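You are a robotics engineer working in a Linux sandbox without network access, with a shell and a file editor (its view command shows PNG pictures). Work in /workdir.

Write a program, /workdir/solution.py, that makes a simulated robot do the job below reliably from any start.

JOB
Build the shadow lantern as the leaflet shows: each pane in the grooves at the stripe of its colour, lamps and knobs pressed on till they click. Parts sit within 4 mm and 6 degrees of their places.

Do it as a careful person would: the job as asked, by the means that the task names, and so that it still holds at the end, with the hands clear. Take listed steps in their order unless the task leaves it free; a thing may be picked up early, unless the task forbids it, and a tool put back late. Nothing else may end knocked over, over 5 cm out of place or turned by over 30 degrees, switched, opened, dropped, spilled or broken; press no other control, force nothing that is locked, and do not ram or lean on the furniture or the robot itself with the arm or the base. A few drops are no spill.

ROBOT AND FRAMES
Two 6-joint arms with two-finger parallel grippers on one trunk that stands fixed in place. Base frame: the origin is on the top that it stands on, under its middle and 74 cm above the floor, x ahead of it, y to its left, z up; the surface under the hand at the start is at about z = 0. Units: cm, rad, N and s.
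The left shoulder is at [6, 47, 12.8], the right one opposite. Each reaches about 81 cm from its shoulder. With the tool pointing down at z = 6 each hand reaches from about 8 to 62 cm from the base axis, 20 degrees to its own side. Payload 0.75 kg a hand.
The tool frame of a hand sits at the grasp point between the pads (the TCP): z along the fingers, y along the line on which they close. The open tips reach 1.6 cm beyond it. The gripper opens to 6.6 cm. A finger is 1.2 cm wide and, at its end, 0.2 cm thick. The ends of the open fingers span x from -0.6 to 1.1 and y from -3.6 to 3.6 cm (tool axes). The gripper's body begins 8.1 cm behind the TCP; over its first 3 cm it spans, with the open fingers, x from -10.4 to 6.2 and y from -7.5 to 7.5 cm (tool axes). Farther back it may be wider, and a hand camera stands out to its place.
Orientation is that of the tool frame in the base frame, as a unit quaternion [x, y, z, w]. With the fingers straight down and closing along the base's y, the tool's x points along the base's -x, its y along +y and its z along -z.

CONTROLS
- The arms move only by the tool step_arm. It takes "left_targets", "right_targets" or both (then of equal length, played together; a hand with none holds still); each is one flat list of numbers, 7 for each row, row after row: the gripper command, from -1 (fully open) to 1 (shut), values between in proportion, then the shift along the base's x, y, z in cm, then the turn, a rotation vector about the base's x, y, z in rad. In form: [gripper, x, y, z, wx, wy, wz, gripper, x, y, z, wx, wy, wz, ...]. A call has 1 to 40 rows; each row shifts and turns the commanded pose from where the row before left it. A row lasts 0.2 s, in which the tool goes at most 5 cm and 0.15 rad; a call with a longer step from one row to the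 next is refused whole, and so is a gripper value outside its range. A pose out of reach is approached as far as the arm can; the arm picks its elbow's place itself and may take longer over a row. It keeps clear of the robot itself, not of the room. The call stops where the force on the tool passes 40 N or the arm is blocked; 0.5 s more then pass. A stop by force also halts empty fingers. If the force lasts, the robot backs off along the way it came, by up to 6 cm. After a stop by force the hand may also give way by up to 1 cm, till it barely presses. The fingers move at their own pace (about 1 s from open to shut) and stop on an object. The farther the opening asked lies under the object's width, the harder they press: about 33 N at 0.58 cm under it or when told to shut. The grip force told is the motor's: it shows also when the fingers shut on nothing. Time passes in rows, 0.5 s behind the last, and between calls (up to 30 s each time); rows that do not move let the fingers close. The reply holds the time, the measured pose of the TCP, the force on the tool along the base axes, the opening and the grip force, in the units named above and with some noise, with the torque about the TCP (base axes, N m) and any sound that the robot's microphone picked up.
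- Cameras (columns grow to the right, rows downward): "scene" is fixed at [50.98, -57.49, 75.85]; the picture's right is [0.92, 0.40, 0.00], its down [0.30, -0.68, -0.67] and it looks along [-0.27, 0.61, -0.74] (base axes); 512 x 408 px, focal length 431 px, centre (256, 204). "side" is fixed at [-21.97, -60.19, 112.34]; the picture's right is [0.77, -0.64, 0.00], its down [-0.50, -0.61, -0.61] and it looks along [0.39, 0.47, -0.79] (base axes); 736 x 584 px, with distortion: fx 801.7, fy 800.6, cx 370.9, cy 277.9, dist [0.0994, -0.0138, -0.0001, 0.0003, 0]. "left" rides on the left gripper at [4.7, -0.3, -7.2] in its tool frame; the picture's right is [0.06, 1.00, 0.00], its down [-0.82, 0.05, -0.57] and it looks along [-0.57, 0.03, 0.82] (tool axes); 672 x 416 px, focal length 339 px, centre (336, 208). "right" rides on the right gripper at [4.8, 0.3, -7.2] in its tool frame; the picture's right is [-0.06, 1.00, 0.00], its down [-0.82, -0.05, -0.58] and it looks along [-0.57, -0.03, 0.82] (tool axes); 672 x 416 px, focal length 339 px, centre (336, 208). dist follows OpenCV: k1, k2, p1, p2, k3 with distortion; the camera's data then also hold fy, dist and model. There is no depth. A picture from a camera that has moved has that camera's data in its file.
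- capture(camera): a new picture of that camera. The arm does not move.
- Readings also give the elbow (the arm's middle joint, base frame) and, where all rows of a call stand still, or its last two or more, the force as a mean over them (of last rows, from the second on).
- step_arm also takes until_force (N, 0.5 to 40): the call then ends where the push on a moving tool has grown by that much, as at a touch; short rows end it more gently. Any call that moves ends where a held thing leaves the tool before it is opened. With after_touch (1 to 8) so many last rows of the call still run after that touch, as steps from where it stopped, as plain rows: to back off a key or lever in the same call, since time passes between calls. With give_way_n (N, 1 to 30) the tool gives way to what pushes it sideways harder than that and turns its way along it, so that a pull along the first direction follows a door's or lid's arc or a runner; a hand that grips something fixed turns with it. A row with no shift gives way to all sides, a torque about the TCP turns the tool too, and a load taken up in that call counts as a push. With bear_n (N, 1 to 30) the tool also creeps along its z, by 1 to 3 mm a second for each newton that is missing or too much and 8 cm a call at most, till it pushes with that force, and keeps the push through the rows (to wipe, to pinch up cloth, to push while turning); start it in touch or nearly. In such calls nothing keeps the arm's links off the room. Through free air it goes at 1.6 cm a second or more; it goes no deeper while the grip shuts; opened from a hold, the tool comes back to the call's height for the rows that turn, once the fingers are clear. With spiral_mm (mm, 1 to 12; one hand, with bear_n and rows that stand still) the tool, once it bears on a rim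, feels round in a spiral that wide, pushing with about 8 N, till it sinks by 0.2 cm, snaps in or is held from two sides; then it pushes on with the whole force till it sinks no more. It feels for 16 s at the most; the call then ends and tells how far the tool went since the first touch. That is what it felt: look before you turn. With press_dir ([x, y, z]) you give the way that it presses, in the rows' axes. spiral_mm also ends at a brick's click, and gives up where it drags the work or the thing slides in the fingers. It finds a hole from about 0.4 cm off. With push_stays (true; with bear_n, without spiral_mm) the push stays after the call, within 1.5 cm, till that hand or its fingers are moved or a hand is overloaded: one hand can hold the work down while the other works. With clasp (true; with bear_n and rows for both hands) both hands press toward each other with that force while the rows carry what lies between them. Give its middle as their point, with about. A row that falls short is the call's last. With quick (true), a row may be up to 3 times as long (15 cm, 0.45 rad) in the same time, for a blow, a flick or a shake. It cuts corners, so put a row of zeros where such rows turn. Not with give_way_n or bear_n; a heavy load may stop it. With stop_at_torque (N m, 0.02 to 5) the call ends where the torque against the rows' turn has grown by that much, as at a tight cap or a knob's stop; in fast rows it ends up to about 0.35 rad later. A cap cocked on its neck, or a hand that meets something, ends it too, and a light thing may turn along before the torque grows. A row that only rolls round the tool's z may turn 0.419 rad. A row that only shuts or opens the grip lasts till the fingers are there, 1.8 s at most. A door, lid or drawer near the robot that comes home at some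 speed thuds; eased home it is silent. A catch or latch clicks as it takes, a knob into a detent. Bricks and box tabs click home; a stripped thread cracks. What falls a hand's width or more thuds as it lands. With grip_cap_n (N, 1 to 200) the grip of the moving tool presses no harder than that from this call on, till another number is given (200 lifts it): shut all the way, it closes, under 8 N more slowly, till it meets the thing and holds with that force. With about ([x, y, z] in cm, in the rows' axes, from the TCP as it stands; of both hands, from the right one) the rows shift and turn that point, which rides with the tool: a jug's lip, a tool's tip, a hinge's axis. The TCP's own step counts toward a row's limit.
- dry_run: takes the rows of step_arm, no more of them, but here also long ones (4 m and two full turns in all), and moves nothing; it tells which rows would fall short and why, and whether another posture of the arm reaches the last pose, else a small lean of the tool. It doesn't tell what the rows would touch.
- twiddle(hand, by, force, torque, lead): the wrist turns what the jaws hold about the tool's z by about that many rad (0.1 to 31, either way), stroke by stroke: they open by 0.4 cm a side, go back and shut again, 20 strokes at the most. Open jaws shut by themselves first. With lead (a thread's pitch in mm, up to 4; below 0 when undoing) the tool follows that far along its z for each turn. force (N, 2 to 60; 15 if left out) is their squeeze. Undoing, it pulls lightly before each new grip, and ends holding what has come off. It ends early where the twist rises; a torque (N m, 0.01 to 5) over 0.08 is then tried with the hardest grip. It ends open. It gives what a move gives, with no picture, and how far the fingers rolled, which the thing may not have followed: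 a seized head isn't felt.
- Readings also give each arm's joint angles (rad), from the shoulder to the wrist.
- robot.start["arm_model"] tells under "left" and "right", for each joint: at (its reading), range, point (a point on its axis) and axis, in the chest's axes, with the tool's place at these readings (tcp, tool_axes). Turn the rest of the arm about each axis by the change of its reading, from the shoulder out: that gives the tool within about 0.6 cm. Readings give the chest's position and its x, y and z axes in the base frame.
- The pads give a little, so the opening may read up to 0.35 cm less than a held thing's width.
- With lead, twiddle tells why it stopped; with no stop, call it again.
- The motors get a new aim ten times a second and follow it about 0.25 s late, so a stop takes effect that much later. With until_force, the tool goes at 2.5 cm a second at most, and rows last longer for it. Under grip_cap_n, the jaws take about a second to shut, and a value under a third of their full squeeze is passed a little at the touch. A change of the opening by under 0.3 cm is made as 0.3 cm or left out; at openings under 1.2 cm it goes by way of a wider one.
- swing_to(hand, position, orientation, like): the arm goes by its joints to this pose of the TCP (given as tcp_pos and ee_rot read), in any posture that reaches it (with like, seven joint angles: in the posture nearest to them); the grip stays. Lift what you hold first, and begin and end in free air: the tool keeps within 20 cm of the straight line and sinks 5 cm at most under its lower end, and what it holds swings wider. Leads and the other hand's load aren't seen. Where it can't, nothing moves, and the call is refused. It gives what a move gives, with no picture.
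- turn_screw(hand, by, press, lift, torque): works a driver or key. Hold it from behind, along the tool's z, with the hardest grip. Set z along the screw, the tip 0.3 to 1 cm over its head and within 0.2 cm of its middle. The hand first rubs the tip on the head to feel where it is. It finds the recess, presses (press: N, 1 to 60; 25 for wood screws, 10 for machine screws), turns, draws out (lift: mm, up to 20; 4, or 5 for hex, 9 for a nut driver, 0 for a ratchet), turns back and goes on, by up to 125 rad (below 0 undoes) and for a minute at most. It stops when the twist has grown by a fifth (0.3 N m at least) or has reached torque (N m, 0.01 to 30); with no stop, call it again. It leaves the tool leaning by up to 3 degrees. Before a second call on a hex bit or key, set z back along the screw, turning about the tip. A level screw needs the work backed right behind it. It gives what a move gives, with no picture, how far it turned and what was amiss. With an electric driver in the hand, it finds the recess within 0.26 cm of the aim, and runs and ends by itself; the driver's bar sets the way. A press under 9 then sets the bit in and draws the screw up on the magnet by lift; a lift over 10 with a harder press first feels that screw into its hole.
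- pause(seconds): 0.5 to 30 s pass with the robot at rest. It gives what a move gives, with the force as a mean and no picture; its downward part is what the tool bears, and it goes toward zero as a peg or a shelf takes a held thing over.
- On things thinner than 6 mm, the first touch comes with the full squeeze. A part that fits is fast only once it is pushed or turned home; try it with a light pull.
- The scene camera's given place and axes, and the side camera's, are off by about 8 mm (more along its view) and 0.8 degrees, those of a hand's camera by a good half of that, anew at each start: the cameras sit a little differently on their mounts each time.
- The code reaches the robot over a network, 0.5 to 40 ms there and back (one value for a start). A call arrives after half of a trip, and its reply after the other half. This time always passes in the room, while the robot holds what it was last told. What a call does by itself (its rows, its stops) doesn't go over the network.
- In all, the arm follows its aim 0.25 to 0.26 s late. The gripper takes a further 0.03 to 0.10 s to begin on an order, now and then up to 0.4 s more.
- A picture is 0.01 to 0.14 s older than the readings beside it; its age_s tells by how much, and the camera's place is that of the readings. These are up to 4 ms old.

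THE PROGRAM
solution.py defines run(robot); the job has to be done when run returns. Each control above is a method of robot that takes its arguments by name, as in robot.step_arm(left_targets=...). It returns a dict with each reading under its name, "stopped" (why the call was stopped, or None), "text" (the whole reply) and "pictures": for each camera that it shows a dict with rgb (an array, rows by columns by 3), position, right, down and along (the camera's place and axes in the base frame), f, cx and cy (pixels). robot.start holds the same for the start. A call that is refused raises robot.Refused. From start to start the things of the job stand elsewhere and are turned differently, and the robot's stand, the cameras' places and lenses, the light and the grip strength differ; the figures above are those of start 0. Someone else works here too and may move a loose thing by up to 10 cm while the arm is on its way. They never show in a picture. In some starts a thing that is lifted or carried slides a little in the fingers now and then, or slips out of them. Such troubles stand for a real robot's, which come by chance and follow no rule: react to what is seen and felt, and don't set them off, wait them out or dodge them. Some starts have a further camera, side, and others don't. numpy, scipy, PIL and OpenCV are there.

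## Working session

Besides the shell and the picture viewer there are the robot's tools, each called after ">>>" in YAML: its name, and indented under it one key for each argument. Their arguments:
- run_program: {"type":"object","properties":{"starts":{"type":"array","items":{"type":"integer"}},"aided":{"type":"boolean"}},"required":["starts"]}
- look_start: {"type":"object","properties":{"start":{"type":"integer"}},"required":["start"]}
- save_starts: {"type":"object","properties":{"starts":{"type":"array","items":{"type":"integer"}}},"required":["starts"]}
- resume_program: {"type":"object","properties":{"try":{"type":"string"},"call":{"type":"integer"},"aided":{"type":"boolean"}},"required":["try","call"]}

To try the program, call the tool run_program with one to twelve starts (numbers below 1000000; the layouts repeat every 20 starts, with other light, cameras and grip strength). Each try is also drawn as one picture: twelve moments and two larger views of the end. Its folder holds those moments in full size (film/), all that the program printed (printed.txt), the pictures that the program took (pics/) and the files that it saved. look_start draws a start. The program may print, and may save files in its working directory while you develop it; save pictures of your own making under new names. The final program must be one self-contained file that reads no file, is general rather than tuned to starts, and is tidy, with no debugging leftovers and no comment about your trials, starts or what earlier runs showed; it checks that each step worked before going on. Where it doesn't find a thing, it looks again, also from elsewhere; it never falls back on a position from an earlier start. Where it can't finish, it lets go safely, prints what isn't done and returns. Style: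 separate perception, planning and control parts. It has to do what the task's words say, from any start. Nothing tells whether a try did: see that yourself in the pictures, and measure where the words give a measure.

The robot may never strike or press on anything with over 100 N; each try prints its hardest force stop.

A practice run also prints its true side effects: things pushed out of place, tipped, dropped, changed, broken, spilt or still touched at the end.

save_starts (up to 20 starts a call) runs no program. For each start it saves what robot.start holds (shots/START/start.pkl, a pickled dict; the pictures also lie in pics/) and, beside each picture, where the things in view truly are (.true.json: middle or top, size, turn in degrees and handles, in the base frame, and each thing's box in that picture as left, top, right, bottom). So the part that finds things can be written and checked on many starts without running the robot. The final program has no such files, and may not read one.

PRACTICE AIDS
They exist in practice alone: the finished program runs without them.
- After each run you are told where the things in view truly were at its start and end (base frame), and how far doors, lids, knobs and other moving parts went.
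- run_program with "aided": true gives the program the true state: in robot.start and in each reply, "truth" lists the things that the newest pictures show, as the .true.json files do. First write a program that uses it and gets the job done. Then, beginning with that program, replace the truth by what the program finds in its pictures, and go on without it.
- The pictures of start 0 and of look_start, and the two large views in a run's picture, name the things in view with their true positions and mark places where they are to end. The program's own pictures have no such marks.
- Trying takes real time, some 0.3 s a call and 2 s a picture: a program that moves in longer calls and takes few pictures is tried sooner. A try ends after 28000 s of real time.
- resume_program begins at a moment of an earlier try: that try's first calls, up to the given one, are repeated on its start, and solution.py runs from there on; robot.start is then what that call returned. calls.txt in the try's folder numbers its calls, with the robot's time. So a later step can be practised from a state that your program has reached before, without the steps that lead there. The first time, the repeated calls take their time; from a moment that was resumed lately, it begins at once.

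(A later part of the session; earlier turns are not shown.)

```bash
cd /workdir; cat src/h_planning.py src/i_drive.py
```

```text
# ======================================================================================
# Planning: free space, routes, viewpoints and grasps
# ======================================================================================

PINCH = np.array([0.35, 0, 1.0])  # the middle of the pads in the tool's frame
ROOM = 1.6                        # the gap kept on the way
HUBS = ((25, 22, 28, 0.9), (30, 35, 27, 0.4), (24, 8, 33, 1.1), (22, 25, 38, 0.9))  # x, y, z, azimuth, left arm
TRUNK = Solid(list(itertools.product((-5.5, 5.5), (-5.5, 5.5), (0, 12))))
MAST = Solid([(x + lean, y, z) for x, y in itertools.product((-3.5, 3.5), repeat=2) for lean, z in ((0, 12), (-19, 70))])
CABINET = Solid(list(itertools.product((12.5, 90), (-100, -56.5), (0, 90))))  # past the table's right end
UNSEEN = Solid(list(itertools.product((8, 50), (-48, 42), (0, 16))))


def table_solid(level):
    return Solid(list(itertools.product((-60, 120), (-120, 120), (-20, level))))


def leaflet_solid(foot):
    """The leaflet leans back from just behind the parts."""
    return Solid([(x, y, z) for y in (-45, 45) for x, z in ((foot, 0), (foot + 14.4, 32), (foot + 30, 32), (foot + 30, 0))])


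def finger_hull(gap):
    return Hull.joined([shape.hull.at(upright(y=side * gap / 2)) for side, shape in FINGERS.items()])


class Space:
    """The room that one arm has among the things and the other arm, as they are now."""

    def __init__(self, scene, arm, without=(), alone=False):
        self.arm, other = arm, scene.other(arm)
        standing = [thing for thing in scene.things if not thing.held and thing not in without]
        level = np.clip(min([TRAY] + [thing.hull().low[:, 2].min() + 0.05 for thing in without]), 0, TRAY)
        furniture = [table_solid(level), TRUNK, MAST, CABINET, leaflet_solid(scene.depth + 2)] + [UNSEEN] * (not scene.surveyed)
        self.fixed = Hull.joined([Hull.of(furniture)] + [thing.hull() for thing in standing])
        self.hand = self._loaded(scene, arm)
        self.other = None if alone else self._body(other, self._loaded(scene, other), other.q)

    @staticmethod
    def _loaded(scene, arm):
        return Hull.joined([finger_hull(arm.gap), PALM.hull] + [t.kind.shape.hull.at(t.on_parent) for t in scene.on(arm)])

    @staticmethod
    def _body(arm, hand, q):
        chain = arm.chain(q)
        return Hull.joined([hand.at(composed(chain)), FOREARM.hull.at(composed(chain[:8])), ELBOW.hull.at(composed(chain[:6]))])

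    def clearance(self, q, hand=None, limit=ROOM):
        body = self._body(self.arm, hand or self.hand, q)
        gap = body.distance(self.fixed, limit)
        return gap if self.other is None else min(gap, body.distance(self.other, limit + 2) - 2)

    def _detours(self, q):
        T = self.arm.pose(q)
        inward = unit((SHOULDERS[self.arm.hand] - T[:3, 3]) * (1, 1, 0))
        steps = ((4, 0), (9, 0), (15, 3), (4, 8), (12, 12), (20, 16))
        return [self.arm.joints_for(shifted(T, rise * UP + back * inward)) for rise, back in steps]

    def _waypoints(self, start, goal):
        """Batches of postures to pass through: first drawn back from both ends, then ever more scattered."""
        side, chance = np.sign(SHOULDERS[self.arm.hand][1]), np.random.default_rng(0)
        hubs = [rigid(tool_turn(-side * azimuth, 0.4), (x, side * y, z)) for x, y, z, azimuth in HUBS]
        yield self._detours(start) + self._detours(goal) + [self.arm.joints_for(T) for T in hubs] + self.arm.trail[-8:]
        yield [end + (side * swing, 0, -lift, 0, 0, 0) for end in (start, goal) for swing in (0, 0.25, 0.5, 0.75) for lift in (0.2, 0.45, 0.7)]
        for scale in (0.1, 0.2):
            yield [end + scale * chance.normal((0, -0.5, -0.5, 0, 0, 0)) for end in (start, goal) for _ in range(16)]

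    def route(self, goal):
        """Postures that lead to the goal with room to spare, by the cheapest way that proves free, if any."""
        nodes = [self.arm.q, goal]
        ends = [(self.arm.pose(q)[:3, 3], self.clearance(q)) for q in nodes]

        def roomy(q):
            tool = self.arm.pose(q)[:3, 3]
            return self.clearance(q) > min(ROOM, *(gap + 0.2 * np.linalg.norm(tool - end) for end, gap in ends)) - 0.1

        @lru_cache(None)
        def length(i, j):
            return stride(self.arm.hand, nodes[i], nodes[j])

        @lru_cache(None)
        def free(i, j):
            count = int(length(i, j) / 1.2) + 1
            coarse_first = sorted(range(1, count), key=lambda k: -(k & -k))
            return all(roomy(nodes[i] + (nodes[j] - nodes[i]) * k / count) for k in coarse_first)

        for batch in self._waypoints(*nodes):
            nodes += [q for q in batch if q is not None and within_range(q) and roomy(q)]
            queue, reached = [(0.0, 0.0, (0,))], set()
            while queue:
                _, cost, way = heapq.heappop(queue)
                if way[-1] in reached or len(way) > 1 and not free(*way[-2:]):
                    continue
                if way[-1] == 1:
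                    return [nodes[k] for k in way[1:]]
                reached.add(way[-1])
                for k in set(range(len(nodes))) - reached:
                    further = cost + 4 + length(way[-1], k)
                    heapq.heappush(queue, (further + length(k, 1), further, way + (k,)))
        return None


def stride(hand, a, b):
    """How far the tool goes between two postures, with a turn counted at the hand's length."""
    step = twist_between(forward(hand, a), forward(hand, b))
    return max(np.linalg.norm(step[:3]), 28 * np.linalg.norm(step[3:]), 25 * np.abs(b - a).max())


def bearing(arm, point):
    x, y, _ = point - SHOULDERS[arm.hand]
    return np.arctan2(y, x)


def viewpoint(arm, target, swing, tilt, distance):
    """The posture that shows the target over the fingertips; swing and tilt are in degrees."""
    R = tool_turn(bearing(arm, target) + swing * DEG, tilt * DEG)
    eye = target - distance * R @ rot_y(-22 * DEG) @ UP
    return arm.joints_for(rigid(R, eye - R @ arm.mount.T[:3, 3]))


@dataclass
class Plan:
    arm: Arm
    part: Thing
    turn: float       # about the part's axis: the side from which it is taken
    pinch: np.ndarray  # the pads' middle and the tool's axes, in the part's frame so turned
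    seat: np.ndarray   # on the base, turned to suit the arm
    lift: float        # how far the part must rise to come free
    cost: float
    origin: np.ndarray = None  # the part's pose when it was taken
    clicked: bool = False

    @property
    def grip(self):
        """The part's pose in the tool's frame, as planned."""
        return rigid(None, PINCH) @ inverse(self.pinch)

    @property
    def askew(self):
        """Whether the held part has slid or swung far between the pads."""
        return (np.abs(twist_between(rigid(None, PINCH), self.part.pose.T)) > (0.45, 0.6, 0.45, 0.1, 0.1, 0.1)).any()

    @property
    def fulfilled(self):
        """Whether the part is on the base and has clicked, or else sits where it should."""
        return self.part.mounted and (self.clicked if self.part.kind.press else self.part.sits_right)

    def grasp(self):
        return self.part.T @ upright(yaw=self.turn) @ inverse(self.grip)


def backed(T, distance):
    """A tool pose drawn back and up."""
    return shifted(T, distance * unit(UP - 1.5 * T[:3, 2]))


def effort(space, fingers, poses):
    """How awkward these tool poses are: near things, near the end of the reach, or with a twisted wrist."""
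    cost = 0
    for T in poses:
        q = space.arm.joints_for(T)
        if q is None:
            return np.inf
        tight, roomy = fingers.at(T).distance(space.fixed, 1.3), space.clearance(q, PALM.hull, 2.2)
        if tight < 0.1 or roomy < 0.7:
            return np.inf
        cost = max(cost, 1.5 * (1.3 - tight) ** 2 + (2.2 - roomy) ** 2 + 6 * max(0, 1 - q[2]) ** 2
                   + 6 * max(0, 0.6 - q[4]) ** 2 + 0.4 * q[3] ** 2 + 0.05 * q[5] ** 2)
    return cost


def plans_for(scene, arm, parts, seat, retreat):
    """The grasps of one arm that serve both where a part is and at the seat; a retreat makes them shallower."""
    kind = parts[0].kind
    turns = np.arange(0, 6.28, kind.period or 20 * DEG)
    spaces = {part: Space(scene, arm, [part], alone=True) for part in parts}
    wide, narrow = finger_hull(kind.opening), finger_hull(kind.release)
    for (rank, (x, y, z, azimuth)), tilt in itertools.product(enumerate(kind.pinches), range(0, 61, 5)):
        pinch = rigid(tool_turn(azimuth, tilt * DEG), (x, y, z)) @ upright(z=-retreat)
        holds = [upright(yaw=turn) @ pinch @ rigid(None, -PINCH) for turn in turns]
        placing = [effort(spaces[parts[0]], narrow, [shifted(T, kind.clear * UP), T, backed(T, 2), backed(T, 5)])
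                   for T in scene.base.T @ seat @ holds]
        for part in parts if np.isfinite(min(placing)) else ():
            lift = kind.clear if part.mounted else kind.lift
            taking = [effort(spaces[part], wide, [T, backed(T, 3), backed(T, 6), shifted(T, lift * UP)])
                      for T in part.T @ holds]
            cost = min(placing) + min(taking) + (tilt / 45) ** 2 + 0.05 * rank + 0.7 * (arm.hand != kind.hand)
            if np.isfinite(cost):
                yield Plan(arm, part, turns[np.argmin(taking)], pinch, seat @ upright(yaw=turns[np.argmin(placing)]), lift, cost)


def plan_move(scene, parts, seat):
    for retreat in (0, 0.25, 0.45):
        plans = [plan for arm in scene.arms.values() for plan in plans_for(scene, arm, parts, seat, retreat)]
        if plans:
            return min(plans, key=lambda plan: plan.cost)
    raise Setback(f"no grasp of the {parts[0].kind.name} suits its seat")


def hosts_of(scene, kind, seat):
    """The seated parts that guide a part to its seat."""
    return [thing for thing in scene.on(scene.base)
            if thing.kind is kind.host and np.linalg.norm((thing.on_parent - seat)[:2, 3]) < kind.span + 1.5]


def mouth(scene, plan, rise=0.0):
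    """The part's pose so far over the place where it begins to go in; on the way in it follows its hosts' lean."""
    kind = plan.part.kind
    T, hosts = shifted(plan.seat, (kind.entry + min(rise, 0)) * UP), hosts_of(scene, kind, plan.seat)
    if hosts:
        guides = np.array([apply(host.on_parent, (T[2, 3] + kind.tip - host.on_parent[2, 3]) * UP) for host in hosts]) @ (1, 1j, 0)
        nominal = np.array([host.seat for host in hosts]) @ (1, 1j, 0)
        twist = np.angle(np.vdot(nominal - nominal.mean(), guides) + 1e-6)
        T = rigid(rot_z(twist) @ T[:3, :3], (guides.mean().real, guides.mean().imag, T[2, 3]))
    return shifted(scene.base.T @ T, max(rise, 0) * UP)


def misgiving(scene, plan, information=None):
    """How unsure it is where a held part is against its seat, in cm, now or after some new information."""
    chain = plan.part.chain({plan.arm: plan.arm.stance()})
    cov = scene.belief.cov if information is None else scene.belief.informed(information)
    motions = [plan.part.kind.gauge[:5] @ scene.belief.sensitivity(host.chain(), chain)
               for host in hosts_of(scene, plan.part.kind, plan.seat) or [scene.base]]
    return np.sqrt(np.mean([np.trace(motion @ cov @ motion.T) for motion in motions]))


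def ranked_views(scene, plan, subjects):
    """Postures of the other arm, each with the misgiving that its camera would leave; the best first."""
    observer, kind, belief = scene.other(plan.arm), plan.part.kind, scene.belief
    space, target = Space(scene, observer), apply(plan.part.T, kind.tip * UP)
    views = []
    for swing, tilt, distance in itertools.product(range(-90, 91, 18), (10, 30, 48), (17, 24)):
        postures = (viewpoint(observer, target, swing, tilt, distance + kind.span / 2 + more) for more in (0, 3))
        q = next((q for q in postures if q is not None and space.clearance(q) >= ROOM), None)
        if q is None:
            continue
        shot = scene.imagine(observer, q)
        scene.stage([shot], subjects)
        information = np.zeros_like(belief.cov)
        for contour in contours_of([shot], gap=7):
            link = belief.sensitivity(shot.chain, contour.item.chain)
            information += link.T @ contour.evidence(np.full(len(contour), 0.8))[0] @ link
        views.append((misgiving(scene, plan, information), q))
    return sorted(views, key=lambda view: view[0])


# ======================================================================================
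# Control 1: moving soft, sticky joints
# ======================================================================================

class Setback(Exception):
    """A step did not go as planned; it may be tried again."""


def eased(count):
    return (1 - np.cos(np.pi * np.arange(1, count + 1) / count)) / 2


class Drive:
    """Commands one arm. A joint rests at its command less a sag and less a drag against its last motion."""

    SAG = np.array([0, -11, -7, 0, -1, 0]) * 1e-3
    DRAG = np.array([2.5, 10, 7, 3.5, 3, 3.5]) * 1e-3
    SCATTER = np.array([1.5, 2, 2.5, 2.5, 3, 3]) * 1e-3
    DRIFT = np.array([0.006, 0.018, 0.012, 0.008, 0.01, 0.01])   # of the sag, with the arm's travel
    STIFFNESS = np.array([100, 265, 290, 55, 110, 20]) * 100.0   # N cm / rad

    def __init__(self, robot, arm, arms):
        self.robot, self.arm, self.arms, self.hand = robot, arm, arms, arm.hand
        self.sag, self.drag = self.SAG.copy(), self.DRAG.copy()
        self.doubt = np.tile(np.diag([0.006, 0.003]) ** 2, (6, 1, 1))
        self.aim, self.adrift = forward(self.hand, arm.q + self.sag), True
        self.grip, self.sounds, self.lesson = -1.0, [], None

    def send(self, commands):
        """Plays joint commands, one for each row."""
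        for first in range(0, len(commands), 40):
            rows, aims = [], [self.aim] + [forward(self.hand, c) for c in commands[first:first + 40]]
            for a, b in zip(aims, aims[1:]):
                rows += [self.grip, *(b[:3, 3] - a[:3, 3]), *rotvec(b[:3, :3] @ a[:3, :3].T)]
            self._step(rows)
            self.aim = aims[-1]

    def _step(self, rows, **options):
        self._call(self.robot.step_arm, **{self.hand + "_targets": [float(x) for x in rows]}, **options)

    def _call(self, control, **arguments):
        try:
            reply = control(**arguments)
        except self.robot.Refused as refusal:
            raise Setback(f"a move of the {self.hand} arm was refused ({refusal})") from refusal
        for arm in self.arms:
            arm.read(reply)
        self.sounds += [line for line in reply["text"].splitlines() if line.startswith("heard")]
        if extra(reply): print("      text", extra(reply))  # DBG
        if reply["stopped"] or "out of reach" in reply["text"]:
            self.aim, self.adrift = forward(self.hand, self.arm.q), True
            raise Setback(f"the {self.hand} arm was stopped ({reply['stopped']})")

    def _anchor(self):
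        """Rows only add to the robot's own aim, so where that is not known, it is set outright to where the arm is."""
        self.adrift, aim = False, forward(self.hand, self.arm.q + self.sag)
        self._call(self.robot.swing_to, hand=self.hand, position=aim[:3, 3].tolist(),
                   orientation=Rotation.from_matrix(aim[:3, :3]).as_quat().tolist(), like=list(self.arm.angles))
        self.aim = aim

    def _play(self, legs, free, slack=True):
        """Plays legs of postures. A free move touches nothing; with slack it ends with the joints unloaded."""
        start = last = self.arm.q
        commands, ways = [], np.zeros(6)
        for leg in legs:
            steps = np.diff([last, *leg], axis=0)
            for posture, step in zip(leg, steps):
                ways = np.where(np.abs(steps).sum(0) > 0.0015, np.sign(step), ways)
                commands.append(posture + self.sag + self.drag * ways)
            last = leg[-1]
        self.send(commands + commands[-1:] + [last + self.sag] * slack)
        self.lesson = last - self.arm.q, ways, np.abs(last - start).max()
        if free and not self.adrift:
            self.learn()

    def learn(self):
        """A Kalman update of each joint's sag and drag by how far the last move fell short."""
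        shortfall, ways, travel = self.lesson
        self.doubt[:, 0, 0] += (0.0009 + self.DRIFT * travel) ** 2
        self.doubt[:, 1, 1] += (0.0002 + 0.001 * travel) ** 2
        slope = np.c_[np.ones(6), ways]
        link = np.einsum("jab,jb->ja", self.doubt, slope)
        gain = link / ((link * slope).sum(1) + self.SCATTER ** 2 + (self.drag * (ways == 0)) ** 2)[:, None]
        self.sag += gain[:, 0] * shortfall
        self.drag = np.clip(self.drag + gain[:, 1] * shortfall, 0.001, 0.018)
        self.doubt -= gain[:, :, None] * link[:, None]

    def follow(self, path, pace=3.5):
        """Goes from posture to posture through free air, at most pace cm a row."""
        if self.adrift:
            self._anchor()
        self._play([a + eased(int(1.5 * stride(self.hand, a, b) / pace) + 2)[:, None] * (b - a)
                    for a, b in zip([self.arm.q, *path], path)], True)

    def line(self, *poses, pace=1.0, free=True, slack=True):
        """Takes the tool straight from pose to pose."""
        legs = []
        for a, b in zip([self.arm.pose(), *poses], poses):
            twist = twist_between(a, b)
            count = int(1.5 * max(np.linalg.norm(twist[:3]), 20 * np.linalg.norm(twist[3:])) / pace) + 2
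            legs.append([self.arm.joints_for(nudged(a, twist * share), LEEWAY) for share in eased(count)])
            if any(q is None for q in legs[-1]):
                raise Setback(f"a straight move is beyond the {self.hand} arm's reach")
        self._play(legs, free, slack)

    def push(self, posture, point, force):
        """Bears down at a point on the tool, with each joint commanded just so far that it keeps the posture."""
        torques = -force * jacobian(self.hand, posture, point)[2]
        self._ramp(posture + self.sag + torques / self.STIFFNESS)

    def relax(self):
        self._ramp(self.arm.q + self.sag)

    def _ramp(self, command):
        start = backward(self.hand, self.aim)
        self.send([*(start + eased(4)[:, None] * (command - start)), command])

    def fingers(self, gap, squeeze=200):
        self.grip = float(np.clip(1 - 2 * gap / OPEN, -1, 1))
        self._step([self.grip, 0, 0, 0, 0, 0, 0], grip_cap_n=squeeze)
```

```bash
cd /workdir; cat dev/harness.py dev/x_fault.py dev/x_exp.py dev/brief.sh dev/part.sh dev/evv.sh; ls runs | tail -30
```

```text
# ---- development harness (appended to the program for practice runs only)
import pickle as _pk, time as _time, traceback as _tb, sys as _sys, io as _io, os as _os
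np.set_printoptions(linewidth=200, suppress=True, precision=3)
class Logged:
    def __init__(s, robot):
        s.r=robot; s.start=robot.start; s.Refused=robot.Refused; s.log=[]; s.n=0; s.first=0; s.clock=0; s.truth={}; s.note(robot.start)
    def note(s,rep):
        for t in rep.get('truth') or []: pass
        if rep.get('truth'): s.truth=rep['truth']
    def __getattr__(s,name):
        f=getattr(s.r,name)
        def call(**kw):
            rep=f(**kw); s.n+=1; s.note(rep); s.last=rep; s.clock=rep.get('clock',s.clock)
            r=dict(rep); r['pictures']={c:{k:v for k,v in p.items() if k!='rgb'} for c,p in (rep.get('pictures') or {}).items()}
            s.log.append((s.n,name,kw,r)); return rep
        return call
    def save(s):
        st=dict(s.start); st['pictures']={c:{k:v for k,v in p.items() if k!='rgb'} for c,p in (st.get('pictures') or {}).items()}
        _pk.dump((st,s.log),open('log.pkl','wb'))
def _consts():
    return {n:v for n,v in globals().items() if isinstance(v,(Kind,Stand,Shape,type)) and not n.startswith('_')}
def dump_state(obj,robot,name):
    ids={id(v):n for n,v in _consts().items() if not isinstance(v,type) or v.__module__==Kind.__module__}
    class P(_pk.Pickler):
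        def persistent_id(s,o):
            return 'robot' if o is robot else ids.get(id(o))
    with open(name,'wb') as f: P(f).dump(obj)
def load_state(name,robot):
    class U(_pk.Unpickler):
        def persistent_load(s,n): return robot if n=='robot' else globals().get(n,Builder)
    return U(open(name,'rb')).load()
_ROBOT=[]
def CALLS(): return _ROBOT[0].n if _ROBOT else 0
def extra(rep):
    import re
    return [l for l in rep['text'].split('\n') if not re.match(r'(left|right)(_| joints allow)|clock|chest|stops so far',l)]
def tr(robot,name,at=None):
    c=[t for t in robot.truth if name in t['name']]
    if at is not None: c=sorted(c,key=lambda t:np.linalg.norm(np.array(t['centre'])-at))[:1]
    return [(t['centre'],t['foot_top_z'],t['yaw'],t['tilt']) for t in c]
def experiment(body):
    def run(robot):
        robot=Logged(robot); _ROBOT[:]=[robot]; t=_time.time(); so=_sys.stdout; _sys.stdout=open('out.txt','w',buffering=1)
        try: body(robot)
        except Exception: print(_tb.format_exc())
        _sys.stdout=so; print('time',_time.time()-t); robot.save()
    return run
def mark(job,plan,what):
    robot=job.scene.robot; part=plan.part; n=robot.n+robot.first
    print('  ==',what,'call',n,'clock',robot.clock,'true',tr(robot,part.kind.name.split()[-1],part.middle),'mine',part.middle,'base',[b[::2] for b in tr(robot,'base')],job.scene.base.T[:3,3],'drag',(1e3*job.drives[plan.arm].drag).round())
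    dump_state((job,plan),robot,f's{n}.pkl')
def resumed(robot,run,call):
    robot.first=call; r=load_state(f'/workdir/runs/{run}/s{call}.pkl',robot); r[0].__class__=Builder; return r
def remaining(job):
    sc=job.scene
    return [(k,s) for k,s in job.agenda() if not any(t.kind is k and np.linalg.norm((t.on_parent-s)[:3,3])<1.5 for t in sc.on(sc.base))]
class Faulty(Builder):
    """Shifts the program's own belief about a thing, so that the search for a moved thing gets exercised."""
    faults=None
    def fetch(self, kind, seat):
        sc=self.scene
        if self.faults is None:
            self.rng=np.random.default_rng(int(abs(sc.base.T[0,3])*1e4)); r=self.rng
            self.faults={int(k):'part' for k in (r.choice([0,1]),r.choice([2,3,4]),r.choice([5,7,9,11,13,13]),r.choice([14,15,16,17]))}
            self.faults[int(r.choice([2,3,6,8,10,12,16]))]='base'
        what=self.faults.pop(len(self.seated),None)
        if what:
            part=plan_move(sc,self.unseated(kind),seat).part; thing=sc.base if what=='base' else part.parent or part
            T=thing.pose.T; family=[thing]+sc.on(thing); others=[t for t in sc.things if t not in family]
            area=AREAS['base'] if what=='base' else sc.before_leaflet(AREAS[thing.kind.hand])
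            for _ in range(300):
                d=self.rng.uniform(1.5,10)*heading(self.rng.uniform(0,6.3)); thing.pose.T=thing.pose.mean=shifted(T,d)@upright(yaw=self.rng.uniform(-.3,.3))
                if all(lo+4<v<hi-2 for v,(lo,hi) in zip(thing.middle,area)) and all(f.hull().distance(o.hull(),1)>.8 for o in others for f in family):
                    print('!! FAULT',thing.kind.name,d.round(1),'call',CALLS()); break
            else: thing.pose.T=thing.pose.mean=T
        super().fetch(kind, seat)
@experiment
def run(robot):
    print(_os.getcwd()); Faulty(robot).build()
@experiment
def run(robot):
    print(_os.getcwd()); Builder(robot).build()
#!/bin/bash
# brief.sh RUN k [count] [width]: the log of the k-th part, pecks folded to a line each
bash dev/part.sh $1 $2 ${3:-1} 400 | sed -E 's/ jump [0-9-]+\/[0-9]+//g; s/( hover \[[^]]*\])+//; s/ drag .*//; s/\|0.0, 0/|-/g; s/, /,/g; /^Setback/d; /head pan/d' | awk '/^ peck/{if(p)print p s; p=$0; s=""; next} /^ sink/{s=$0; next} {if(p){print p s; p=""; s=""} print}' | cut -c1-${4:-190}
#!/bin/bash
# part.sh RUN k [count] [width]: the log of the k-th part
awk -v k=$2 -v n=${3:-1} '/ cost /{c++} c>=k && c<k+n' runs/$1/out.txt | sed -E 's/ +/ /g; s/\[ /[/g; s/ \]/]/g; s/( jump [0-9.-]+ [0-9.-]+)+//; s/\.0\]/]/g; s/\], \[/|/g' | cut -c1-${4:-200}
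#!/bin/bash
# evv.sh TAG patch [kinds]
dev/p dev/ev.py $1_1 "$2" ${3:-all} 030_start402 030_start407 030_start413 032_start501 032_start503 032_start505 032_start508 032_start510 & dev/p dev/ev.py $1_2 "$2" ${3:-all} 030_start418 030_start410 030_start414 032_start511 032_start514 032_start516 032_start517 032_start519; wait; dev/p dev/evs.py $1
029_start303
029_start315
029_start321
030_start402
030_start403
030_start407
030_start410
030_start413
030_start414
030_start416
030_start417
030_start418
030_start419
031_start0
032_start501
032_start503
032_start505
032_start508
032_start510
032_start511
032_start514
032_start516
032_start517
032_start519
033_start602
033_start604
033_start606
033_start609
033_start612
033_start615
```

```bash
cd /workdir; grep -n -E "FAULT|!!|Not fin|built" runs/033_start609/out.txt | head -40 | cut -c1-170; echo; grep -n -E "FAULT|!!|Not fin|built" runs/033_start612/out.txt | head -40 | cut -c1-170
```

```text
62:!! FAULT lamp [-6.  4.  0.] call 81
70:!! the lamp is not where it was call 93
123:!! FAULT drum [0.5 2.2 0. ] call 176
264:!! FAULT pane rack [4.5 8.1 0. ] call 412
272:!! the red pane is not where it was call 425
286:!! the base is not where it was call 468
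317:!! the red pane does not sit right call 517
323:!! FAULT base [-5.3  1.   0. ] call 533
329:!! the base is not where it was call 542
537:!! FAULT knob [-0.2  7.3  0. ] call 867
544:!! the knob is not where it was call 877
615:!! no grasp of the knob suits its seat call 919
619:!! the left arm was stopped (None) call 926
623:!! the left arm was stopped (None) call 935
627:!! the left arm was stopped (None) call 944
631:!! the left arm was stopped (None) call 953
632:Not finished: the knob could not be seated. Still to be seated: knob.

31:!! FAULT lamp [-4.8  8.5  0. ] call 38
38:!! the lamp is not where it was call 48
116:!! FAULT drum [ 1.9 -0.9  0. ] call 174
190:!! FAULT base [-1.5  0.3  0. ] call 296
321:!! FAULT pane rack [4.6 1.2 0. ] call 496
329:!! the red pane is not where it was call 508
489:!! FAULT knob [-2.2  2.3  0. ] call 775
497:!! the fingers missed the knob call 789
522:!! the knob is no longer seen in the fingers call 839
534:!! the left arm was stopped (stopped in row 5 (left hand): the held thing left the tool; the commanded pose is now the measured one) call 862
543:!! the fingers missed the knob call 888
558:!! the knob is not where it was call 924
570:!! the knob is not where it was call 953
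571:Not finished: the knob could not be seated. Still to be seated: knob.
```

```bash
cd /workdir; sed -n '264,322p' runs/033_start609/out.txt | sed -E 's/ +/ /g; s/ jump [0-9-]+\/[0-9]+//g' | cut -c1-200; echo ......; sed -n '537,632p' runs/033_start609/out.txt | sed -E 's/ +/ /g; s/ jump [0-9-]+\/[0-9]+//g'| grep -v '^ knob \[' | cut -c1-170
```

```text
!! FAULT pane rack [4.5 8.1 0. ] call 412
red pane right tilt 20 cost 1.5 [-0. -4.91 2.5 ]
 spot right red pane [[0.01, 28.0], [0.0, 79.0], [0.0, 136.0], [0.16, 175.0], [0.3, 80.0]] [ 35.015 -14.468 6.009]
 jump! 26/18 spot right red pane [[0.15, 90.0], [0.04, 67.0], [0.41, 44.0], [0.55, 61.0], [0.11, 62.0]] [ 35.158 -15.41 6.06 ]
 spot right red pane [[0.28, 56.0], [0.16, 99.0], [0.32, 44.0], [0.13, 23.0], [0.64, 9.0]] [ 35.142 -15.408 6.061]
 jump! 33/12 spot right red pane [[0.38, 81.0], [0.24, 84.0], [0.18, 34.0], [0.23, 11.0], [0.07, 8.0]] [ 35.142 -15.408 6.061]
 jump! 15/11 spot right red pane [[0.58, 87.0], [0.2, 63.0], [0.33, 26.0], [0.22, 83.0], [0.23, 119.0]] [ 35.648 -15.081 6.086]
Setback: the red pane is not where it was.
!! the red pane is not where it was call 425
 spot right base [[1.0, 204.0], [0.86, 7.0], [0.99, 149.0], [0.93, 126.0], [0.0, 0.0], [0.96, 143.0], [0.98, 97.0], [0.97, 226.0], [0.91, 92.0], [0.0, 0.0]] [24.99 -5.234 1.901]
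 spot right pane rack [[0.39, 98.0], [0.31, 118.0], [0.08, 144.0], [0.24, 146.0], [0.22, 62.0]] [ 42.92 -14.768 1.557]
 spot right pane rack [[0.2, 60.0], [0.02, 166.0], [0.43, 149.0], [0.13, 82.0], [0.5, 64.0]] [ 42.92 -14.768 1.557]
 spot right pane rack [[0.3, 81.0], [0.27, 149.0], [0.22, 112.0], [0.27, 92.0], [0.1, 67.0]] [ 42.92 -14.768 1.557]
 spot right pane rack [[0.72, 96.0], [0.35, 115.0], [0.26, 72.0], [0.32, 63.0], [0.21, 108.0]] [ 43.008 -14.52 1.59 ]
 pane rack [ 39.1 -23.8] 0.36 0.75 2154
 spot right red pane [[1.0, 93.0], [0.99, 123.0], [0.97, 124.0], [1.0, 53.0], [1.0, 16.0]] [ 30.887 -23.407 6.008]
red pane right tilt 20 cost 1.5 [-0. -4.91 2.5 ]
 spot right red pane [[1.0, 31.0], [0.81, 53.0], [1.0, 133.0], [0.94, 173.0], [0.97, 78.0]] [ 30.915 -23.367 5.996]
 grasp error [-0.026 -0.087 0.044 -0.005 0. -0.001] gap 0.21 error [-0.042 -0.032 0.069 -0.004 0.003 -0. ]
 spot left base [[0.97, 164.0], [1.0, 4.0], [0.96, 48.0], [0.9, 60.0], [0.0, 0.0], [0.95, 175.0], [0.97, 162.0], [0.79, 152.0], [0.89, 44.0], [0.0, 0.0]] [25.097 -5.335 1.88 ]
 look right [[0.67, 27.0], [0.52, 25.0], [0.0, 0.0], [0.25, 40.0]] doubt 0.857 grip [ 0.047 0.01 -0.082 -0.003 0.033 0.003] off [-6.1 1.8 35.9 8.6 42.6 1.3]
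Setback: the base is not where it was.
!! the base is not where it was call 468
 spot left base [[1.0, 185.0], [0.75, 8.0], [0.96, 152.0], [0.97, 123.0], [0.0, 0.0], [0.89, 126.0], [0.96, 199.0], [0.87, 154.0], [0.93, 137.0], [0.0, 0.0]] [25.065 -5.269 1.884]
 look right [[0.88, 30.0]] doubt 0.926 grip [-0.219 0.002 -0.097 0.003 -0.016 0.003] off [-104.7 -258.1 27.7 84.1 -163.5 1258.7]
 spot left base [[0.96, 167.0], [1.0, 4.0], [0.97, 44.0], [0.92, 59.0], [0.0, 0.0], [0.94, 172.0], [0.96, 159.0], [0.82, 150.0], [0.96, 45.0], [0.0, 0.0]] [25.093 -5.314 1.885]
 look right [[0.76, 29.0], [1.0, 26.0], [0.0, 0.0], [0.0, 0.0]] doubt 0.529 grip [-0.206 -0.001 -0.07 0.002 -0.001 0.005] off [ 2. -9.3 30. -40.9 17.7 15.2]
 look right [[0.97, 30.0], [1.0, 29.0], [0.0, 0.0], [0.93, 61.0]] doubt 0.477 grip [-0.211 -0.002 -0.063 0.003 -0. 0.005] off [ -1.3 1.9 13.4 -37.5 -10.4 2.2]
 look left [[0.95, 295.0], [0.92, 52.0], [0.98, 175.0], [0.89, 88.0]] doubt 0.044 grip [-0.247 0.019 0.087 0.004 -0.002 0.003] off [ -0.3 1.3 12.9 -38.6 -17.1 13.9]
 look left [[1.0, 177.0], [0.86, 73.0], [0.96, 134.0], [0.92, 187.0]] doubt 0.043 grip [-0.248 0.02 0.089 0.004 -0.002 0.002] off [ -0.3 1.5 15.1 -34.5 -17. 11.2]
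 look left [[0.99, 295.0], [0.92, 51.0], [0.96, 173.0], [0.9, 86.0]] doubt 0.029 grip [-0.244 0.018 0.073 0.004 -0.002 0.002] off [ -0.1 1.4 16.8 -31.5 -17.1 10.6]
 == over call 489 clock 1040.9 true [([25.0, 0.2, 20.4], [14.9, 25.8], 172.0, 2)] mine [25.705 -0.109 20.328] base [([24.5, -5.0, 1.9], -8.0)] [25.045 -5.216 -0.125] drag [ 4. 15. 9. 3. 4. 3.]
 hover [ 1.8 -1.1 0.6] hover [-0.8 -0.8 0.1]
 peck 0 [0. 0.] hover [-1.4 0.8 -0.1] hover [-0.2 -1.3 -0.1] hover [ 0.5 -0.2 -0.1]
 sink 0.22 [ 0.3 0.1 -1.3 0.7 -1.5 1.9] F 0.0
 sink 0.43 [ 0.2 0.2 -2.6 1.5 -1.6 -3.4] F 0.7
 sink 0.58 [ 0.7 -0.3 -5.5 -0.9 -2.4 -1.2] F 0.0
 look left right [[0.99, 309.0]] doubt 0.039 grip [-0.25 0.017 0.078 0.004 -0.002 0.003] off [ 0.5 -0.3 -7.3 -1.8 -0.1 -2.7]
 sink 0.88 [ 0.8 -0.6 -8. -2.1 -1.4 -1.9] F 0.9
 sink 1.28 [ 1.1 -0.6 -11.4 0.4 -2.6 -4.7] F -1.0
 sink 1.83 [ 0.8 -0.3 -18.5 -1. -2.2 -4.5] F -0.4
 sink 2.85 [ -1.1 0.6 -28.8 2.6 3.3 1. ] F 0.0
 sink 3.88 [ 0.8 0.3 -38.6 4. -4.4 4.6] F -1.2
 sink 4.86 [ -0.7 0.6 -49.2 2.9 0.2 -3.3] F -1.9
 sink 5.92 [ -0.8 0.3 -58. -1. 0.8 2.3] F -1.1
 sink 6.80 [ -1. 0.8 -66.9 0.2 0.8 4.7] F -0.4
 sink 7.69 [ -1.1 0.6 -78.3 -2.8 2.1 0.5] F -0.9
 sink 8.83 [ -1.6 0.1 -88.8 -1.5 2.8 -1.2] F -0.3
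 sink 9.88 [ -0.7 0.5 -99.9 1.1 -0.9 -4.6] F 0.0
 sink 10.99 [ -0.9 0.6 -111.3 0.9 -1.4 -4.5] F -0.1
 jump! 25/15 spot left right red pane [[0.96, 96.0], [0.76, 17.0], [0.95, 106.0], [0.89, 185.0], [0.0, 0.0], [0.89, 166.0], [0.71, 216.0], [0.96, 101.0], [0.99, 67.0], [0.0, 0.0], [0.7, 156.0]] [25.35
 confirm [ 0.7 156. ] [ 0.447 -0.39 -0.557 -0.022 0.014 -0.035]
Setback: the red pane does not sit right.
!! the red pane does not sit right call 517
 spot right base [[0.99, 194.0], [1.0, 7.0], [0.99, 153.0], [0.93, 125.0], [0.0, 0.0], [0.93, 118.0], [0.98, 98.0], [0.97, 194.0], [0.87, 119.0], [0.0, 0.0], [0.38, 37.0]] [24.935 -5.384 1.842]
 jump! 26/10 spot right red pane [[1.0, 87.0], [1.0, 6.0], [0.92, 139.0], [0.83, 137.0], [0.0, 0.0], [0.96, 97.0], [0.96, 107.0], [0.92, 145.0], [0.98, 51.0], [0.0, 0.0], [0.96, 57.0]] [25.575 -0.552 
 spot left right red pane [[0.97, 281.0], [1.0, 8.0], [0.99, 83.0], [0.91, 119.0], [0.0, 0.0], [0.89, 229.0], [0.82, 179.0], [0.8, 259.0], [0.95, 209.0], [0.0, 0.0], [0.99, 105.0]] [25.712 -0.387 7.56
 confirm [ 0.99 105. ] [ 0.016 -0.019 -0.15 -0. -0.005 -0.018]
 == done call 533 clock 1116.0 true [([25.2, -0.1, 7.8], [2.4, 13.1], 171.0, 0)] mine [25.712 -0.387 7.569] base [([24.5, -5.0, 1.9], -8.0)] [24.995 -5.242 -0.148] drag [ 1. 11. 9. 1. 3. 1.]
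......
!! FAULT knob [-0.2 7.3 0. ] call 867
knob left tilt 0 cost 1.3 [ 4.91 -4.91 14.22]
 spot left knob [[0.32, 44.0]] [23.564 28.807 1.606]
 spot left knob [[0.29, 30.0]] [23.564 28.807 1.606]
 spot left knob [[0.36, 31.0]] [23.564 28.807 1.606]
 spot left knob [[0.53, 25.0]] [23.564 28.807 1.606]
Setback: the knob is not where it was.
!! the knob is not where it was call 877
 spot right base [[1.0, 150.0], [0.71, 225.0], [0.41, 37.0], [0.97, 31.0], [0.91, 35.0], [0.0, 0.0], [0.49, 107.0], [0.85, 9.0], [0.86, 7.0], [0.0, 0.0], [0.94, 72.0], [0
 spot left knob [[0.26, 30.0]] [23.564 28.806 1.606]
 spot left knob [[0.38, 30.0]] [23.564 28.806 1.606]
 spot left knob [[0.71, 22.0]] [23.523 28.584 1.617]
Setback: no grasp of the knob suits its seat.
!! no grasp of the knob suits its seat call 919
 spot right base [[1.0, 149.0], [0.72, 226.0], [0.41, 37.0], [0.97, 30.0], [0.95, 40.0], [0.0, 0.0], [0.5, 105.0], [0.84, 8.0], [1.0, 7.0], [0.0, 0.0], [0.96, 72.0], [0.0
 text ["left hand out of reach, approached as far as the arm can: row 23 (row 23: the arm would meet the robot's body; short by 0.4 cm and 0.017 rad)"]
Setback: the left arm was stopped (None).
!! the left arm was stopped (None) call 926
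 spot right base [[1.0, 148.0], [0.73, 227.0], [0.43, 37.0], [1.0, 32.0], [0.95, 40.0], [0.0, 0.0], [0.48, 105.0], [0.7, 8.0], [1.0, 7.0], [0.0, 0.0], [0.97, 73.0], [0.0,
 text ["left hand out of reach, approached as far as the arm can: row 23 (row 23: the arm would meet the robot's body; short by 0.4 cm and 0.017 rad)"]
Setback: the left arm was stopped (None).
!! the left arm was stopped (None) call 935
 spot right base [[1.0, 147.0], [0.67, 231.0], [0.47, 37.0], [0.97, 30.0], [0.92, 39.0], [0.0, 0.0], [0.5, 105.0], [0.64, 8.0], [1.0, 7.0], [0.0, 0.0], [0.96, 72.0], [0.0
 text ["left hand out of reach, approached as far as the arm can: row 23 (row 23: the arm would meet the robot's body; short by 0.3 cm and 0.017 rad)"]
Setback: the left arm was stopped (None).
!! the left arm was stopped (None) call 944
 spot right base [[1.0, 149.0], [0.69, 227.0], [0.48, 37.0], [1.0, 32.0], [0.98, 40.0], [0.0, 0.0], [0.5, 104.0], [0.58, 7.0], [1.0, 7.0], [0.0, 0.0], [0.94, 73.0], [0.0,
 text ["left hand out of reach, approached as far as the arm can: row 24 (row 24: the arm would meet the robot's body; short by 0.3 cm and 0.017 rad)"]
Setback: the left arm was stopped (None).
!! the left arm was stopped (None) call 953
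Not finished: the knob could not be seated. Still to be seated: knob.
```

```bash
cd /workdir; sed -n '489,571p' runs/033_start612/out.txt | sed -E 's/ +/ /g; s/ jump [0-9-]+\/[0-9]+//g'| cut -c1-190
```

```text
!! FAULT knob [-2.2 2.3 0. ] call 775
knob left tilt 0 cost 1.3 [ 4.91 4.91 14.22]
 spot left knob [[0.28, 43.0]] [16.668 28.829 1.605]
 spot left knob [[0.4, 30.0]] [16.668 28.829 1.605]
 spot left knob [[0.68, 27.0]] [16.74 28.656 1.612]
 spot left knob [[0.66, 25.0]] [16.678 28.511 1.621]
 grasp error [-0.049 0.076 -0.073 -0.001 0. 0.003] gap 0.0 error [-0.04 0.089 -0.09 0.001 -0.001 0.003]
Setback: the fingers missed the knob.
!! the fingers missed the knob call 789
 spot right base [[1.0, 161.0], [0.0, 0.0], [0.94, 18.0], [0.86, 7.0], [0.0, 0.0], [0.8, 75.0], [0.0, 0.0], [0.0, 0.0], [0.88, 17.0], [0.91, 73.0], [0.92, 86.0], [0.77, 226.0], [1.0, 30.0], 
 spot left knob [[0.66, 30.0]] [16.753 28.379 1.63 ]
knob left tilt 0 cost 1.3 [ 4.91 4.91 14.22]
 spot left knob [[0.45, 44.0]] [16.753 28.379 1.63 ]
 spot left knob [[0.83, 30.0]] [16.779 28.234 1.626]
 grasp error [ 0.03 -0. 0.027 -0.003 0.003 0.003] gap 1.43 error [ 0.023 -0.015 0.02 -0.002 0.003 0.002]
 spot right base [[0.98, 117.0], [1.0, 5.0], [0.43, 6.0], [1.0, 4.0], [0.0, 0.0], [0.78, 32.0], [0.0, 0.0], [0.0, 8.0], [0.35, 17.0], [0.97, 72.0], [0.74, 91.0], [0.79, 126.0], [1.0, 13.0], 
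 jump! 64/19 look left [[0.54, 24.0], [1.0, 174.0], [0.83, 12.0]] doubt 0.186 grip [-0.025 0. -0.019 0. -0.003 0. ] off [ 0.3 -14.5 30.1 -40.6 -22.2 -10.7]
 look left [[0.75, 21.0], [0.99, 142.0], [0.57, 14.0]] doubt 0.072 grip [-0.138 -0.017 -0.145 0. 0.001 0. ] off [ 4.5 -1.4 5.2 4.7 3.2 9.9]
 look right [[0.53, 21.0], [0.0, 0.0], [0.91, 60.0]] doubt 0.082 grip [-0.138 -0.017 -0.145 0. 0.001 0. ] off [ 4.3 -0.7 5.8 6.9 3.2 7.9]
 look right [[0.47, 19.0], [0.0, 0.0], [0.9, 61.0]] doubt 0.082 grip [-0.138 -0.017 -0.145 0. 0.001 0. ] off [ 4.2 -0.6 6.1 6.6 3. 7.9]
 look right [[0.53, 19.0], [0.0, 0.0], [0.9, 64.0]] doubt 0.082 grip [-0.138 -0.017 -0.145 0. 0.001 0. ] off [ 4.1 -0.8 6.4 5.6 2.8 7.7]
 == over call 825 clock 1648.7 true [([24.9, 1.1, 16.2], [14.9, 17.5], -75.0, 2)] mine [24.714 2.404 17.296] base [([28.1, -4.3, 1.9], -102.0)] [28.168 -3.251 -0.095] drag [ 4. 11. 6. 5. 1. 
 peck 0 [0. 0.] hover [ 1.6 0.4 -0.3] hover [ 0.2 0.5 -1.1]
 sink 0.22 [-0.1 -0.3 -0.8 -1.4 0.4 -3.9] F 2.5
 sink 0.38 [-0.1 -0.1 -0.8 -3.1 -0.6 -3.9] F 3.3
 sink 0.53 [ 0.8 -0.8 -1.1 -6.7 -4.6 -1.7] F 4.5
 peck 1 [-0. 0.] hover [ 0.2 -1.1 -0.5] hover [-0.2 0.1 2.9]
 sink 0.22 [ 0.1 -0.5 -0.7 -1. -2.1 -5. ] F 3.7
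 peck 2 [ 0.1 -0.6] hover [ 0.2 -0.8 0.7]
 sink 0.22 [-0.1 -1.3 -0.7 -3. -1.3 0.5] F 0.5
 sink 0.37 [-0.2 -1.2 -1. -7.5 -3. 0.4] F 4.7
 look left right [[0.49, 42.0], [0.99, 136.0], [0.71, 90.0]] doubt 0.117 grip [-0.138 -0.017 -0.145 0. 0.001 0. ] off [-0.1 -0.1 10.2 1.6 0.9 -4.3]
Setback: the knob is no longer seen in the fingers.
!! the knob is no longer seen in the fingers call 839
 spot right base [[1.0, 157.0], [0.0, 0.0], [0.95, 19.0], [1.0, 7.0], [0.0, 0.0], [0.76, 77.0], [0.0, 0.0], [0.0, 0.0], [0.6, 10.0], [0.92, 73.0], [0.96, 84.0], [0.8, 223.0], [0.97, 30.0], [
 look left [[0.82, 25.0]] doubt 0.560 grip [-0.14 -0.012 -0.259 0.001 -0.082 -0. ] off [ -59.9 172.5 84.9 -533.6 -255.3 -74.1]
 spot right base [[0.97, 117.0], [1.0, 5.0], [0.44, 6.0], [0.0, 0.0], [0.0, 0.0], [0.79, 29.0], [0.0, 0.0], [0.12, 8.0], [0.18, 17.0], [0.97, 72.0], [0.73, 91.0], [0.84, 126.0], [0.88, 16.0]
 look left [[0.45, 25.0], [1.0, 112.0], [0.0, 0.0]] doubt 0.180 grip [-0.14 -0.012 -0.259 0.001 -0.082 -0. ] off [-2.4 -3.3 14.2 5.9 5.3 0.5]
 look left [[0.58, 24.0], [1.0, 119.0], [0.0, 0.0]] doubt 0.150 grip [-0.125 -0.014 -0.223 0.002 -0.087 0. ] off [ 1.1 -0.3 12.4 -9.9 -6.6 3.9]
 look right [[0.52, 19.0], [0.0, 0.0], [1.0, 13.0]] doubt 0.149 grip [-0.125 -0.014 -0.223 0.002 -0.087 0. ] off [ 1.1 0.3 12.3 -8.6 -7.3 2.9]
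 look right [[0.47, 19.0], [0.0, 0.0], [1.0, 11.0]] doubt 0.149 grip [-0.125 -0.014 -0.223 0.002 -0.087 0. ] off [ 1.1 0.2 12.4 -8.6 -7.4 2.9]
 look right [[0.47, 19.0], [0.0, 0.0], [1.0, 11.0]] doubt 0.149 grip [-0.125 -0.014 -0.223 0.002 -0.087 0. ] off [ 1.1 0.3 12.4 -8.6 -7.4 2.9]
 == over call 858 clock 1701.7 true [([24.5, 1.2, 16.8], [15.5, 18.0], -75.0, 1)] mine [24.433 2.319 17.94 ] base [([28.1, -4.3, 1.9], -102.0)] [28.207 -3.49 -0.087] drag [ 4. 11. 9. 3. 2. 2
 peck 0 [0. 0.] hover [ 0.4 -2.1 8.2] hover [ 0.9 -1.3 8.2] hover [0.4 0.1 8.2] text ['stopped in row 5 (left hand): the held thing left the tool; the commanded pose is now the measured one'
Setback: the left arm was stopped (stopped in row 5 (left hand): the held thing left the tool; the commanded pose is now the measured one).
!! the left arm was stopped (stopped in row 5 (left hand): the held thing left the tool; the commanded pose is now the measured one) call 862
 spot right base [[1.0, 162.0], [0.0, 0.0], [0.95, 20.0], [1.0, 6.0], [0.0, 0.0], [0.85, 77.0], [0.0, 0.0], [0.0, 0.0], [0.0, 0.0], [0.81, 75.0], [0.91, 84.0], [0.62, 222.0], [0.97, 31.0], [
 spot left knob [[0.98, 121.0], [0.92, 9.0], [0.98, 56.0], [0.0, 0.0], [0.72, 9.0], [0.89, 64.0], [0.0, 0.0], [1.0, 55.0], [1.0, 50.0], [0.0, 0.0], [0.2, 5.0], [0.48, 162.0], [0.67, 12.0], [
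 spot left knob [[0.99, 130.0], [0.85, 13.0], [0.88, 33.0], [1.0, 5.0], [0.0, 0.0], [0.76, 64.0], [0.0, 0.0], [0.73, 41.0], [0.96, 96.0], [1.0, 51.0], [0.0, 4.0], [0.71, 174.0], [0.89, 18.0]
 spot left knob [[0.99, 134.0], [0.67, 6.0], [0.98, 54.0], [0.5, 4.0], [0.0, 0.0], [0.78, 37.0], [0.0, 0.0], [1.0, 60.0], [0.9, 128.0], [0.89, 55.0], [0.25, 4.0], [0.8, 141.0], [0.78, 18.0],
knob left tilt 0 cost 0.9 [ 4.91 4.91 14.22]
 jump! 10/10 spot left knob [[1.0, 125.0], [1.0, 15.0], [0.0, 0.0], [1.0, 7.0], [0.64, 11.0], [0.89, 130.0], [0.0, 0.0], [0.0, 0.0], [0.91, 11.0], [0.0, 0.0], [0.0, 7.0], [0.67, 115.0], [0.0
 grasp error [ 0.05 -0.002 -0.234 -0.002 0.003 0. ] gap 0.0 error [-0.019 -0.08 -0.453 0.002 -0.004 0.003]
Setback: the fingers missed the knob.
!! the fingers missed the knob call 888
 text ['heard: thud']
 spot right base [[1.0, 160.0], [0.0, 0.0], [0.94, 17.0], [0.86, 7.0], [0.0, 0.0], [0.77, 75.0], [0.0, 0.0], [0.0, 0.0], [0.38, 4.0], [0.86, 68.0], [0.83, 85.0], [0.66, 221.0], [1.0, 29.0], 
 spot left knob [[1.0, 156.0], [0.83, 10.0], [1.0, 53.0], [0.75, 4.0], [0.0, 0.0], [0.88, 67.0], [0.0, 0.0], [0.98, 51.0], [0.97, 53.0], [0.0, 0.0], [0.17, 6.0], [0.54, 163.0], [0.72, 18.0],
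 jump! 11/9 spot left knob [[1.0, 129.0], [0.93, 14.0], [0.8, 32.0], [0.0, 0.0], [0.0, 0.0], [0.79, 60.0], [0.0, 0.0], [0.63, 35.0], [0.96, 89.0], [1.0, 50.0], [0.0, 0.0], [0.66, 180.0], [0.
 spot left knob [[0.99, 130.0], [0.83, 6.0], [0.96, 56.0], [0.0, 0.0], [0.0, 0.0], [0.85, 35.0], [0.0, 0.0], [1.0, 60.0], [0.88, 135.0], [0.91, 56.0], [0.0, 0.0], [0.81, 148.0], [0.86, 14.0]
 spot left knob [[1.0, 84.0], [0.0, 0.0], [1.0, 66.0], [0.0, 0.0], [0.0, 0.0], [0.89, 43.0], [0.0, 0.0], [0.94, 68.0], [0.94, 72.0], [0.0, 0.0], [0.0, 0.0], [0.82, 150.0], [0.71, 21.0], [0.9
 regain [ 0.77 62. ] [ 0. -0. 0.896 -0.056 0.537 0. ]
knob right tilt 5 cost 1.6 [ 4.91 4.91 14.22]
 spot right knob [[0.0, 0.0], [0.59, 33.0], [0.4, 40.0], [1.0, 6.0], [0.36, 46.0], [0.86, 125.0], [0.0, 0.0], [0.0, 0.0], [0.01, 6.0], [0.0, 0.0], [0.0, 0.0], [0.92, 135.0], [0.4, 10.0], [1.
 spot right knob [[0.0, 0.0], [0.0, 0.0], [0.69, 13.0], [1.0, 4.0], [0.72, 25.0], [0.81, 111.0], [0.0, 0.0], [0.0, 5.0], [0.75, 8.0], [0.0, 0.0], [0.0, 0.0], [0.86, 132.0], [0.77, 22.0], [0.
 spot right knob [[0.88, 34.0], [0.92, 24.0], [0.8, 18.0], [0.75, 4.0], [0.57, 27.0], [0.82, 95.0], [0.0, 0.0], [0.01, 6.0], [0.73, 45.0], [0.0, 0.0], [0.0, 0.0], [0.75, 179.0], [0.8, 20.0],
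 spot right knob [[0.7, 10.0], [0.9, 11.0], [0.88, 17.0], [0.75, 4.0], [0.5, 14.0], [0.82, 74.0], [0.0, 0.0], [0.0, 5.0], [0.86, 7.0], [0.0, 0.0], [0.75, 24.0], [0.65, 167.0], [1.0, 14.0], [
 jump! 10/8 spot right knob [[0.0, 0.0], [0.0, 0.0], [0.89, 18.0], [0.0, 0.0], [1.0, 4.0], [0.82, 86.0], [0.0, 0.0], [0.8, 25.0], [0.0, 0.0], [0.91, 22.0], [0.0, 0.0], [0.61, 180.0], [0.95, 
Setback: the knob is not where it was.
!! the knob is not where it was call 924
 spot right base [[1.0, 164.0], [0.0, 0.0], [0.95, 19.0], [1.0, 7.0], [0.0, 0.0], [0.82, 72.0], [0.0, 0.0], [0.0, 0.0], [0.66, 12.0], [0.81, 70.0], [0.97, 85.0], [0.69, 226.0], [0.97, 29.0],
 spot left knob [[0.93, 114.0], [0.81, 10.0], [1.0, 50.0], [0.0, 0.0], [0.51, 7.0], [0.9, 58.0], [0.0, 0.0], [0.97, 47.0], [0.92, 64.0], [0.0, 0.0], [0.0, 0.0], [0.61, 206.0], [0.76, 21.0], 
 spot left knob [[0.99, 119.0], [0.88, 17.0], [0.78, 27.0], [0.0, 0.0], [0.2, 5.0], [0.83, 57.0], [0.0, 0.0], [0.6, 28.0], [1.0, 72.0], [0.98, 47.0], [0.0, 0.0], [0.67, 180.0], [0.82, 17.0],
 regain [ 0.73 68. ] [ 0. -0. 0.896 0.056 0.171 -0. ]
knob right tilt 5 cost 1.6 [ 4.91 4.91 14.22]
 jump! 30/10 spot right knob [[0.0, 0.0], [0.79, 52.0], [0.78, 32.0], [0.67, 6.0], [0.59, 51.0], [0.87, 136.0], [0.0, 0.0], [0.0, 0.0], [0.78, 9.0], [0.0, 0.0], [0.0, 0.0], [0.57, 117.0], [0
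 spot right knob [[0.0, 0.0], [0.0, 0.0], [0.71, 14.0], [0.0, 0.0], [0.66, 37.0], [0.75, 106.0], [0.0, 0.0], [0.0, 0.0], [1.0, 5.0], [0.0, 0.0], [0.0, 0.0], [0.87, 141.0], [0.85, 20.0], [0.0
 spot right knob [[0.87, 31.0], [0.9, 23.0], [0.83, 19.0], [0.0, 0.0], [0.55, 29.0], [0.83, 95.0], [0.0, 0.0], [0.0, 9.0], [0.76, 38.0], [0.0, 0.0], [0.0, 0.0], [0.79, 183.0], [0.89, 18.0], 
 spot right knob [[0.65, 9.0], [0.98, 9.0], [0.83, 18.0], [0.75, 4.0], [0.59, 12.0], [0.85, 74.0], [0.0, 0.0], [0.11, 9.0], [1.0, 7.0], [0.0, 0.0], [0.79, 24.0], [0.63, 165.0], [0.88, 17.0],
 spot right knob [[0.0, 0.0], [0.0, 0.0], [1.0, 18.0], [0.5, 4.0], [0.0, 0.0], [0.79, 86.0], [0.0, 0.0], [0.78, 32.0], [0.0, 0.0], [0.91, 22.0], [0.0, 0.0], [0.64, 182.0], [0.86, 22.0], [0.8
Setback: the knob is not where it was.
!! the knob is not where it was call 953
Not finished: the knob could not be seated. Still to be seated: knob.
```

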